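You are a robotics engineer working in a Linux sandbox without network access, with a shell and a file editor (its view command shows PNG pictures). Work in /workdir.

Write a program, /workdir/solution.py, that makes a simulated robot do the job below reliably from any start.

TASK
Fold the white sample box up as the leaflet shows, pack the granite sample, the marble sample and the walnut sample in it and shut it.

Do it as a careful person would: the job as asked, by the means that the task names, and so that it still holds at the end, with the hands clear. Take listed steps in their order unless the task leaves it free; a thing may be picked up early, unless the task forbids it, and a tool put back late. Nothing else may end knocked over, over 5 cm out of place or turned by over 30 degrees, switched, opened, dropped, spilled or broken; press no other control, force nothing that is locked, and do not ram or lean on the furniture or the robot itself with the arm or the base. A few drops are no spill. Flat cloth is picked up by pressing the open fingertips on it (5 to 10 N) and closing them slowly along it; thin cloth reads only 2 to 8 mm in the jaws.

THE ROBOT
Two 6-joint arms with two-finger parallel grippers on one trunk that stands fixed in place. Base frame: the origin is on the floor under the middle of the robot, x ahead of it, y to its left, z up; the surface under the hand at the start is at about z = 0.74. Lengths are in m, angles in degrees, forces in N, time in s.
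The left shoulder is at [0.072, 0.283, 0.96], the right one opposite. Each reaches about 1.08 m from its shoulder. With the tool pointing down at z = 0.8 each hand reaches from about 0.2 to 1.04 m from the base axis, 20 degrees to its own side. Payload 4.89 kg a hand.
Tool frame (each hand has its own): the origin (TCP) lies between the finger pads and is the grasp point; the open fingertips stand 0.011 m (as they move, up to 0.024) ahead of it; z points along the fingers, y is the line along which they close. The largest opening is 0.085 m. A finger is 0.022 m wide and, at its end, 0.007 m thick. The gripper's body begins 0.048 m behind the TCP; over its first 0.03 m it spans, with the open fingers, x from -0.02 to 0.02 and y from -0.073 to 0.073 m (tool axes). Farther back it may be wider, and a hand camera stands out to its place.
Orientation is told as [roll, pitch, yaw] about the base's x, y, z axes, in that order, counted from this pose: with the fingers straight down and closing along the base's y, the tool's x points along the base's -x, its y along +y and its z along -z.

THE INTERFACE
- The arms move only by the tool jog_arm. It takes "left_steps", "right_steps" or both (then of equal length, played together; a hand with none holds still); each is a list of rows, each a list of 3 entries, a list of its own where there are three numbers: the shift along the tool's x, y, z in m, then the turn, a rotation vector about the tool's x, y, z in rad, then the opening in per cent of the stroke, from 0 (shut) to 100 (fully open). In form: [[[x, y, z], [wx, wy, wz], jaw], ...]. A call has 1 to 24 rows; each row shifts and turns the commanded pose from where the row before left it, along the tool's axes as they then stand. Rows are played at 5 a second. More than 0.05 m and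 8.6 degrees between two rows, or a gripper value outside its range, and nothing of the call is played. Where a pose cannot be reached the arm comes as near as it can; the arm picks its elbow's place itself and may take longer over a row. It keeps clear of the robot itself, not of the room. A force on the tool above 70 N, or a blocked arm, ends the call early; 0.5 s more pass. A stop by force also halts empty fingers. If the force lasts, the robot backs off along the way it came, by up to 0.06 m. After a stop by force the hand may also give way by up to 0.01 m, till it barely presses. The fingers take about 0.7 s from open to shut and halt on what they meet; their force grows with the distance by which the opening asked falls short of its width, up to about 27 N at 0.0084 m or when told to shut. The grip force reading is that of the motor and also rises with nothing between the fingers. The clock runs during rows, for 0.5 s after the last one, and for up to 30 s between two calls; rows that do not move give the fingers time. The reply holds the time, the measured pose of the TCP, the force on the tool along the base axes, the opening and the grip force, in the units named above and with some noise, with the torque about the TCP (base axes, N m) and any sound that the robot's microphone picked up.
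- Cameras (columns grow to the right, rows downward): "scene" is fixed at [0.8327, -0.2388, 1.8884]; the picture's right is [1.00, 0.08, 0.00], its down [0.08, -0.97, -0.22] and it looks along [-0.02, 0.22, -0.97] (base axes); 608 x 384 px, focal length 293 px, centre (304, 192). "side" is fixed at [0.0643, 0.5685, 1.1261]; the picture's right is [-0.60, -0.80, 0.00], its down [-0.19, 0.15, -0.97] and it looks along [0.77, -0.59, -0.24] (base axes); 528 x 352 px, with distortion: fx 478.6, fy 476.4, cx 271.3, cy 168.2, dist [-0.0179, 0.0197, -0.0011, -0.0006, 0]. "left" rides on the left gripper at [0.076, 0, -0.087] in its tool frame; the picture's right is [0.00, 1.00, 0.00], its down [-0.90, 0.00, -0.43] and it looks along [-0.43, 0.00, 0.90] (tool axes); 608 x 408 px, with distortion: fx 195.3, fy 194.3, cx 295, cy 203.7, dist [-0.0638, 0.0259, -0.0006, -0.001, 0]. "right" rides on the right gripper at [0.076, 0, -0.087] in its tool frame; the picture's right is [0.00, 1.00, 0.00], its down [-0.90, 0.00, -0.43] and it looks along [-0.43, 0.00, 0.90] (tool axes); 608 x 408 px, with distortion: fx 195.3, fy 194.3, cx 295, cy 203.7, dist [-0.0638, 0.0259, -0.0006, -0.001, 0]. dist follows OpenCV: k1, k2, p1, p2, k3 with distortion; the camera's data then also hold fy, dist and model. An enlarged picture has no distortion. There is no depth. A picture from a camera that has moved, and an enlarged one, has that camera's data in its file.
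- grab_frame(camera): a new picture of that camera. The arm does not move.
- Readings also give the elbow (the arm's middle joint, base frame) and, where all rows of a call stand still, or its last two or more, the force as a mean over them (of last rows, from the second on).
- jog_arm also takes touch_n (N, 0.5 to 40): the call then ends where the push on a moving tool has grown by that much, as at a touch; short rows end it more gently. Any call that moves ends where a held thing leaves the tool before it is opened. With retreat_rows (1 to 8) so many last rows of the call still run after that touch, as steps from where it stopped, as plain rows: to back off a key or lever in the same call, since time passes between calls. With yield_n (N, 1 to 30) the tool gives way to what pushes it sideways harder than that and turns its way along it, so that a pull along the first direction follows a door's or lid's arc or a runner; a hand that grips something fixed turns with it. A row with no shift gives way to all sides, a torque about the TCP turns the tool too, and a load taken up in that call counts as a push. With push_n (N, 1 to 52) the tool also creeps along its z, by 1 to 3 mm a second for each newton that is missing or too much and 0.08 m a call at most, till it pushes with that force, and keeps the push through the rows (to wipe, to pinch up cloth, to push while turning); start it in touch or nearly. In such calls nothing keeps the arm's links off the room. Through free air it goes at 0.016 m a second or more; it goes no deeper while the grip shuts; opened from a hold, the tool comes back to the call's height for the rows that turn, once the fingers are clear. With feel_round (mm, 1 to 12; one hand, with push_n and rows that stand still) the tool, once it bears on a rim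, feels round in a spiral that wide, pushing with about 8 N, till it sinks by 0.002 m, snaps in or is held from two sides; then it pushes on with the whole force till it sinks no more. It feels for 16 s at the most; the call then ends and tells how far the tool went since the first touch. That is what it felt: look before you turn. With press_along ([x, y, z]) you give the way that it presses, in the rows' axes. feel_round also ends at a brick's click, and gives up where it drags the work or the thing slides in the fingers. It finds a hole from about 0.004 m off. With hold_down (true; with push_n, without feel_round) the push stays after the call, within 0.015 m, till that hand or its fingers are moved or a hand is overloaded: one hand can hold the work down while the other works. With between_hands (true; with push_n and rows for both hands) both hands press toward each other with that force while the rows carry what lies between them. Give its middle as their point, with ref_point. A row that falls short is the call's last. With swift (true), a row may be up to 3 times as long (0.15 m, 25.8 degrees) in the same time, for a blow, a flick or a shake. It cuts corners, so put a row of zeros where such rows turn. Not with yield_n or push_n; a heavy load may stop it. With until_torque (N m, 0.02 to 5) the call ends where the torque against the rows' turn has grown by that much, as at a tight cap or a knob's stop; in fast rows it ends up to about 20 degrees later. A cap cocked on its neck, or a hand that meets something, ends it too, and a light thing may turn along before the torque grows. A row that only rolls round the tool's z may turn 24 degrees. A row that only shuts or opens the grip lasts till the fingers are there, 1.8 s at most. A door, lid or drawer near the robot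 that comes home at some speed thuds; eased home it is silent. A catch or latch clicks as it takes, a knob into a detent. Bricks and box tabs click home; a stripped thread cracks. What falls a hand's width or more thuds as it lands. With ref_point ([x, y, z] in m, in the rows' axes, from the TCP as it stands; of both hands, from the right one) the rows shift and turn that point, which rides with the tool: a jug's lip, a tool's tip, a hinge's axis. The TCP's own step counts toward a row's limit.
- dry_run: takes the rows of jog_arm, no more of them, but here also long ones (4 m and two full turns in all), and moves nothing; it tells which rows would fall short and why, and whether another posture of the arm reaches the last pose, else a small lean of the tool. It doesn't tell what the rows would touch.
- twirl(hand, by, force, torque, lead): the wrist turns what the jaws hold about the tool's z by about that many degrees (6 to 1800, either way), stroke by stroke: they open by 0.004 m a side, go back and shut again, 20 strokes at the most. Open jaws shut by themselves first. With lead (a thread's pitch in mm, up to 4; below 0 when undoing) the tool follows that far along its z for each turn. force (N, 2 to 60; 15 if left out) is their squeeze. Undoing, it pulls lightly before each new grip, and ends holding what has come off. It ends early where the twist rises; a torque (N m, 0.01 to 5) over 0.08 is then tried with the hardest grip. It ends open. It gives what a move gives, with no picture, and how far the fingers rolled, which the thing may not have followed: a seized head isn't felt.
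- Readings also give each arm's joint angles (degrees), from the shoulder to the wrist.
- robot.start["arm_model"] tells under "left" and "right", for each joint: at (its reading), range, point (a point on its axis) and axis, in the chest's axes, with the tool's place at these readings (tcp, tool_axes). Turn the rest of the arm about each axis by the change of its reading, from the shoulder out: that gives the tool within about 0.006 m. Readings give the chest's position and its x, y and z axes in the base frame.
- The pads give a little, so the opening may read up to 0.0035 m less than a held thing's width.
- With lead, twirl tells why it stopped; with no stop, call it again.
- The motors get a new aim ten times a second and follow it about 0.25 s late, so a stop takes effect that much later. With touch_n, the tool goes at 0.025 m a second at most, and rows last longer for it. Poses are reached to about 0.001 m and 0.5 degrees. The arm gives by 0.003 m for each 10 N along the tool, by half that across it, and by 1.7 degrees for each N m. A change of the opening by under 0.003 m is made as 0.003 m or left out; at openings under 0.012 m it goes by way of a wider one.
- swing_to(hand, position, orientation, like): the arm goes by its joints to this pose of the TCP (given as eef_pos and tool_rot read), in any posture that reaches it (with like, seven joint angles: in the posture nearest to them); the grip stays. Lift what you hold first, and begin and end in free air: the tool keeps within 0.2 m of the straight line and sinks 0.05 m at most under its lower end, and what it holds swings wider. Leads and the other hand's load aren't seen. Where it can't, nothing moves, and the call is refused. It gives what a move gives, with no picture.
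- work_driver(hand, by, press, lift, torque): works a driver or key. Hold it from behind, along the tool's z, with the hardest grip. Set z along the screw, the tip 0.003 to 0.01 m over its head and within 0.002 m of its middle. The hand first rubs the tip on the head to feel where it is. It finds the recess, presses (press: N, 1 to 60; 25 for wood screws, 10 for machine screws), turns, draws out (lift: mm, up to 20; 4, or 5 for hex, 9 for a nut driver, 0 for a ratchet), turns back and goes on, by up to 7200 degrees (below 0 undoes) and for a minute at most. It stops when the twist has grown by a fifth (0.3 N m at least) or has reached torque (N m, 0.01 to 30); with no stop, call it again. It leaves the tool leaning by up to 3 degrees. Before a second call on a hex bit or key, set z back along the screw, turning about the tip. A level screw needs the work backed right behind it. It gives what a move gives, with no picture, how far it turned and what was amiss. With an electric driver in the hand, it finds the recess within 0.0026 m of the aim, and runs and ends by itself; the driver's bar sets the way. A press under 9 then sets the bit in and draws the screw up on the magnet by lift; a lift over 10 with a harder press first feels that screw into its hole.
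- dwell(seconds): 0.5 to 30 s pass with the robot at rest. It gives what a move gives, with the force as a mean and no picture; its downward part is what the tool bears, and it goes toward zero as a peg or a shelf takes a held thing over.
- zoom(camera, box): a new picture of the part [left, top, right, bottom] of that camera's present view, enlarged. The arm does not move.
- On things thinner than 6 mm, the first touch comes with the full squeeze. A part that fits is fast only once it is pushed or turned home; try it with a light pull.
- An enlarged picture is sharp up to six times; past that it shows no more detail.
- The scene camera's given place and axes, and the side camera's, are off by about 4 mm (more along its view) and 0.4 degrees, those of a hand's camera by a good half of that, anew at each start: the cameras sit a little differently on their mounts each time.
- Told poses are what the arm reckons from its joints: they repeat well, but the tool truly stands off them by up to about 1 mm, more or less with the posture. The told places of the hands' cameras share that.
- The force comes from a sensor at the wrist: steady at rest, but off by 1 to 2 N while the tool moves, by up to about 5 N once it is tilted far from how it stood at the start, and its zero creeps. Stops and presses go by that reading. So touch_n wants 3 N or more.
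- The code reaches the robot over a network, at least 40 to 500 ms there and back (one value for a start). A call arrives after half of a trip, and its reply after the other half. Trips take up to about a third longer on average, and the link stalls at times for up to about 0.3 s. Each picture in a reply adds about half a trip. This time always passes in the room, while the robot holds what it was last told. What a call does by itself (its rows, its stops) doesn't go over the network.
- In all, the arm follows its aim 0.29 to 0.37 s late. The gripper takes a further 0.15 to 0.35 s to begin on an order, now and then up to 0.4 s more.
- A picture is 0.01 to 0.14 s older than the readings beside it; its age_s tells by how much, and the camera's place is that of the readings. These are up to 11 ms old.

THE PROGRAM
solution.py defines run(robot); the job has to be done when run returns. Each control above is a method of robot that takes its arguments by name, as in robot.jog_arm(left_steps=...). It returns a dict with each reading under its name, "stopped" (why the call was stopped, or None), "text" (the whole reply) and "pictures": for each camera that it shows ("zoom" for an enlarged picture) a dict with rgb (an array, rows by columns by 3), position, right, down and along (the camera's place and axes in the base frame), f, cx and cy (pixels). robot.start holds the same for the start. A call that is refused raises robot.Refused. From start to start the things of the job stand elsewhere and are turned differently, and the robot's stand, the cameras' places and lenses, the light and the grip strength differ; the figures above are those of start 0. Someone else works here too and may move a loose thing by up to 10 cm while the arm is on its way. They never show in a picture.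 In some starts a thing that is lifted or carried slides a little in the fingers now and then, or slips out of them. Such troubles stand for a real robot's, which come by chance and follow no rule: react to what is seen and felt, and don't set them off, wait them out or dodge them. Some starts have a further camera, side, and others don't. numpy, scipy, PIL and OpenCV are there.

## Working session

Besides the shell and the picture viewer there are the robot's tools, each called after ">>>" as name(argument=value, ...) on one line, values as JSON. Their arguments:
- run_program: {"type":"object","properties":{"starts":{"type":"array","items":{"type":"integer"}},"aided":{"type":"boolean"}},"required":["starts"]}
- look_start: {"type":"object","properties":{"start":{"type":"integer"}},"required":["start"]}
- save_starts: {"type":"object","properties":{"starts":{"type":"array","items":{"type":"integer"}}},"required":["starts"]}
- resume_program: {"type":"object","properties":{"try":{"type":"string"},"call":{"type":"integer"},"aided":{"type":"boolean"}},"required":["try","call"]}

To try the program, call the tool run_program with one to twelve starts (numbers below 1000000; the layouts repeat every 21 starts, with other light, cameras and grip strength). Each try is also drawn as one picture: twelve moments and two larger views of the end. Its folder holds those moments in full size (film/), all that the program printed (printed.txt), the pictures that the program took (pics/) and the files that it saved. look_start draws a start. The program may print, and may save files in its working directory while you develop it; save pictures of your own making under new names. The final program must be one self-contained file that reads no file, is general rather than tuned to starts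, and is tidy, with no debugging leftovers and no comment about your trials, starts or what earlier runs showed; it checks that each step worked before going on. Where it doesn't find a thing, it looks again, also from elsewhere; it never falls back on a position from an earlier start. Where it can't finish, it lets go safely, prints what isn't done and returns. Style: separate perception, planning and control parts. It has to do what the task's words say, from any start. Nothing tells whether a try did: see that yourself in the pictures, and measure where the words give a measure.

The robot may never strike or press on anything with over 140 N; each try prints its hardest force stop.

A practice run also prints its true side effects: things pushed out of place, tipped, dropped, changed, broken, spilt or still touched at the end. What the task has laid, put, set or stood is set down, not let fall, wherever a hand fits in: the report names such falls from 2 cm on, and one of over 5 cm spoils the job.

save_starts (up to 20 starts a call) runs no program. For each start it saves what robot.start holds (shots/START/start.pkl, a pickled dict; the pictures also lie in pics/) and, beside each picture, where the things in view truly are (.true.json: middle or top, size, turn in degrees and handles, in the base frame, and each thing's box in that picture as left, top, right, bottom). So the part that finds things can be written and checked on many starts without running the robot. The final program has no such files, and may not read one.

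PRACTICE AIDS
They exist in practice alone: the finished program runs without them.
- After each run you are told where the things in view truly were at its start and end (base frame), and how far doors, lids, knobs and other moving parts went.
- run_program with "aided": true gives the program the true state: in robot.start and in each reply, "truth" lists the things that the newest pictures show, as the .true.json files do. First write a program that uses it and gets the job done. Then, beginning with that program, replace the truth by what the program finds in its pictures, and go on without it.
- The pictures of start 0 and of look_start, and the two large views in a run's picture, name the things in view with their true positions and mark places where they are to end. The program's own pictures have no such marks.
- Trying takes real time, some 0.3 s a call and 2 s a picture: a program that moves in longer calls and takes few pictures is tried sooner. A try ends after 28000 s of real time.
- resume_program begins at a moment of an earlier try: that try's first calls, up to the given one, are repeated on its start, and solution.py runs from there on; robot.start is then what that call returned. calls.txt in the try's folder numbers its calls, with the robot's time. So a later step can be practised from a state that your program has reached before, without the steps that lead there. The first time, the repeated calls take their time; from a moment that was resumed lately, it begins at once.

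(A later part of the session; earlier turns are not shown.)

```bash
cd /workdir && python3 - <<'EOF'
import cv2, numpy as np
sets={44:['304_left','307_left','320_left'],46:['342_left','345_left','358_left'],51:['341_left','353_left','368_left'],48:['325_left','332_left','347_left'],49:['323_left','331_left','346_left']}
rows=[]
for s,names in sets.items():
    row=[]
    for n in names:
        im=cv2.imread(f'runs/059_start{s}/pics/{n}.png')[0:290,60:540].copy()
        cv2.putText(im,f'{s} {n}',(4,20),0,0.7,(0,255,255),2); row.append(im)
    rows.append(np.hstack(row))
cv2.imwrite('/tmp/tr059.png',np.vstack(rows))
EOF
```

```text
(no output)
```

View /tmp/tr059.png

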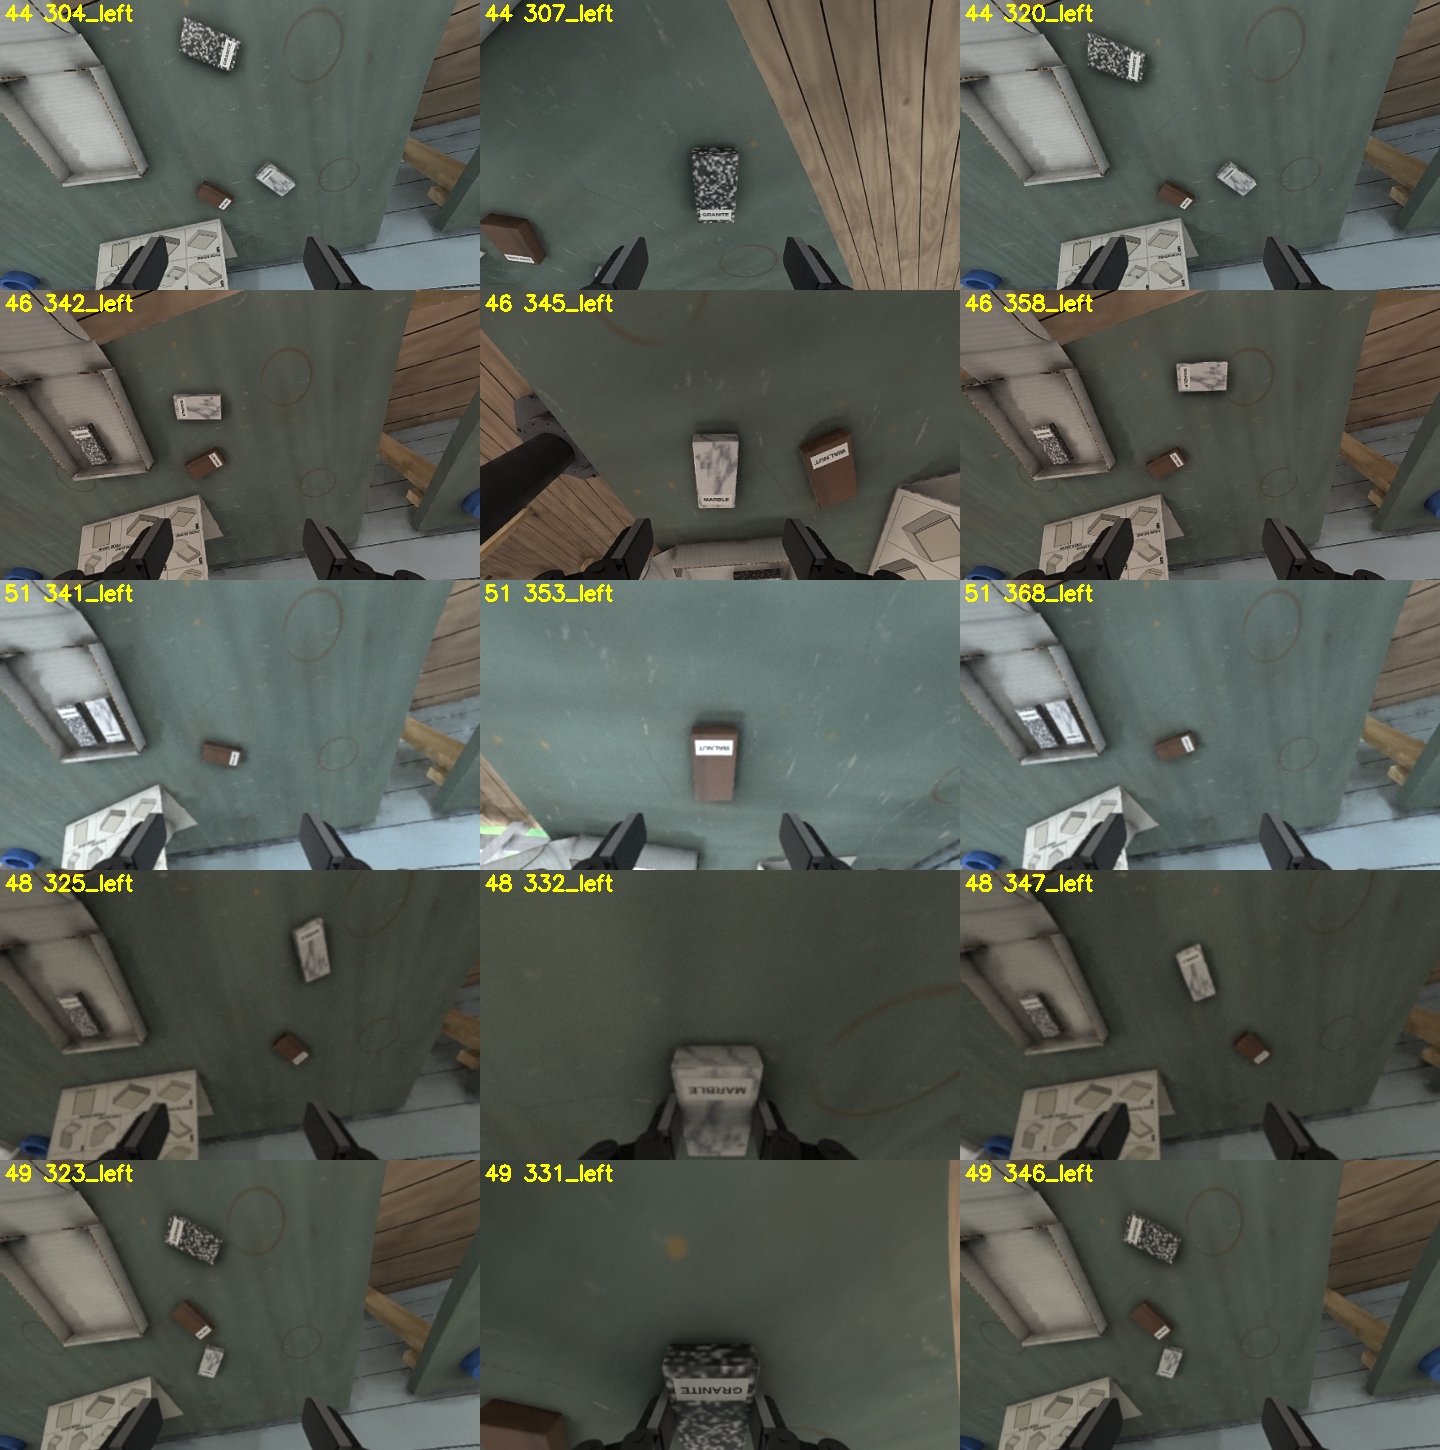

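```bash
cd /workdir && python3 - <<'EOF'
import cv2, numpy as np
row=[]
for n in ('350_left','368_left'):
    im=cv2.imread(f'runs/059_start51/pics/{n}.png')[0:290,60:540].copy(); cv2.putText(im,n,(4,20),0,0.7,(0,255,255),2); row.append(im)
cv2.imwrite('/tmp/t51.png',np.hstack(row))
EOF
cat src/[1-5]_*.py | cmp - solution.py && cmp solution.py runs/059_start55/solution.py && echo "final = tested"; tail -4 solution.py
```

```text
final = tested


def run(robot):
    Job(robot).run()
```

View /tmp/t51.png

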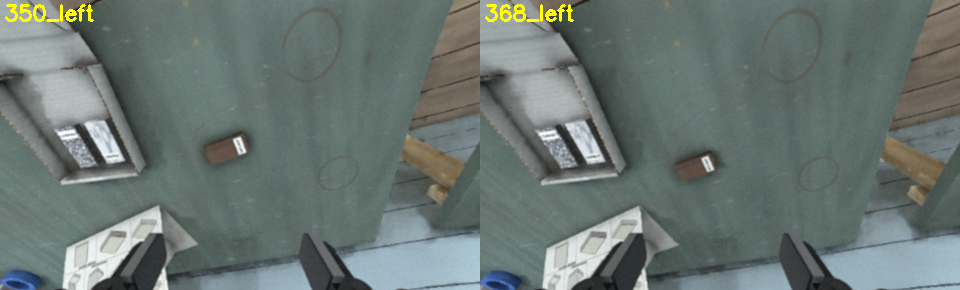

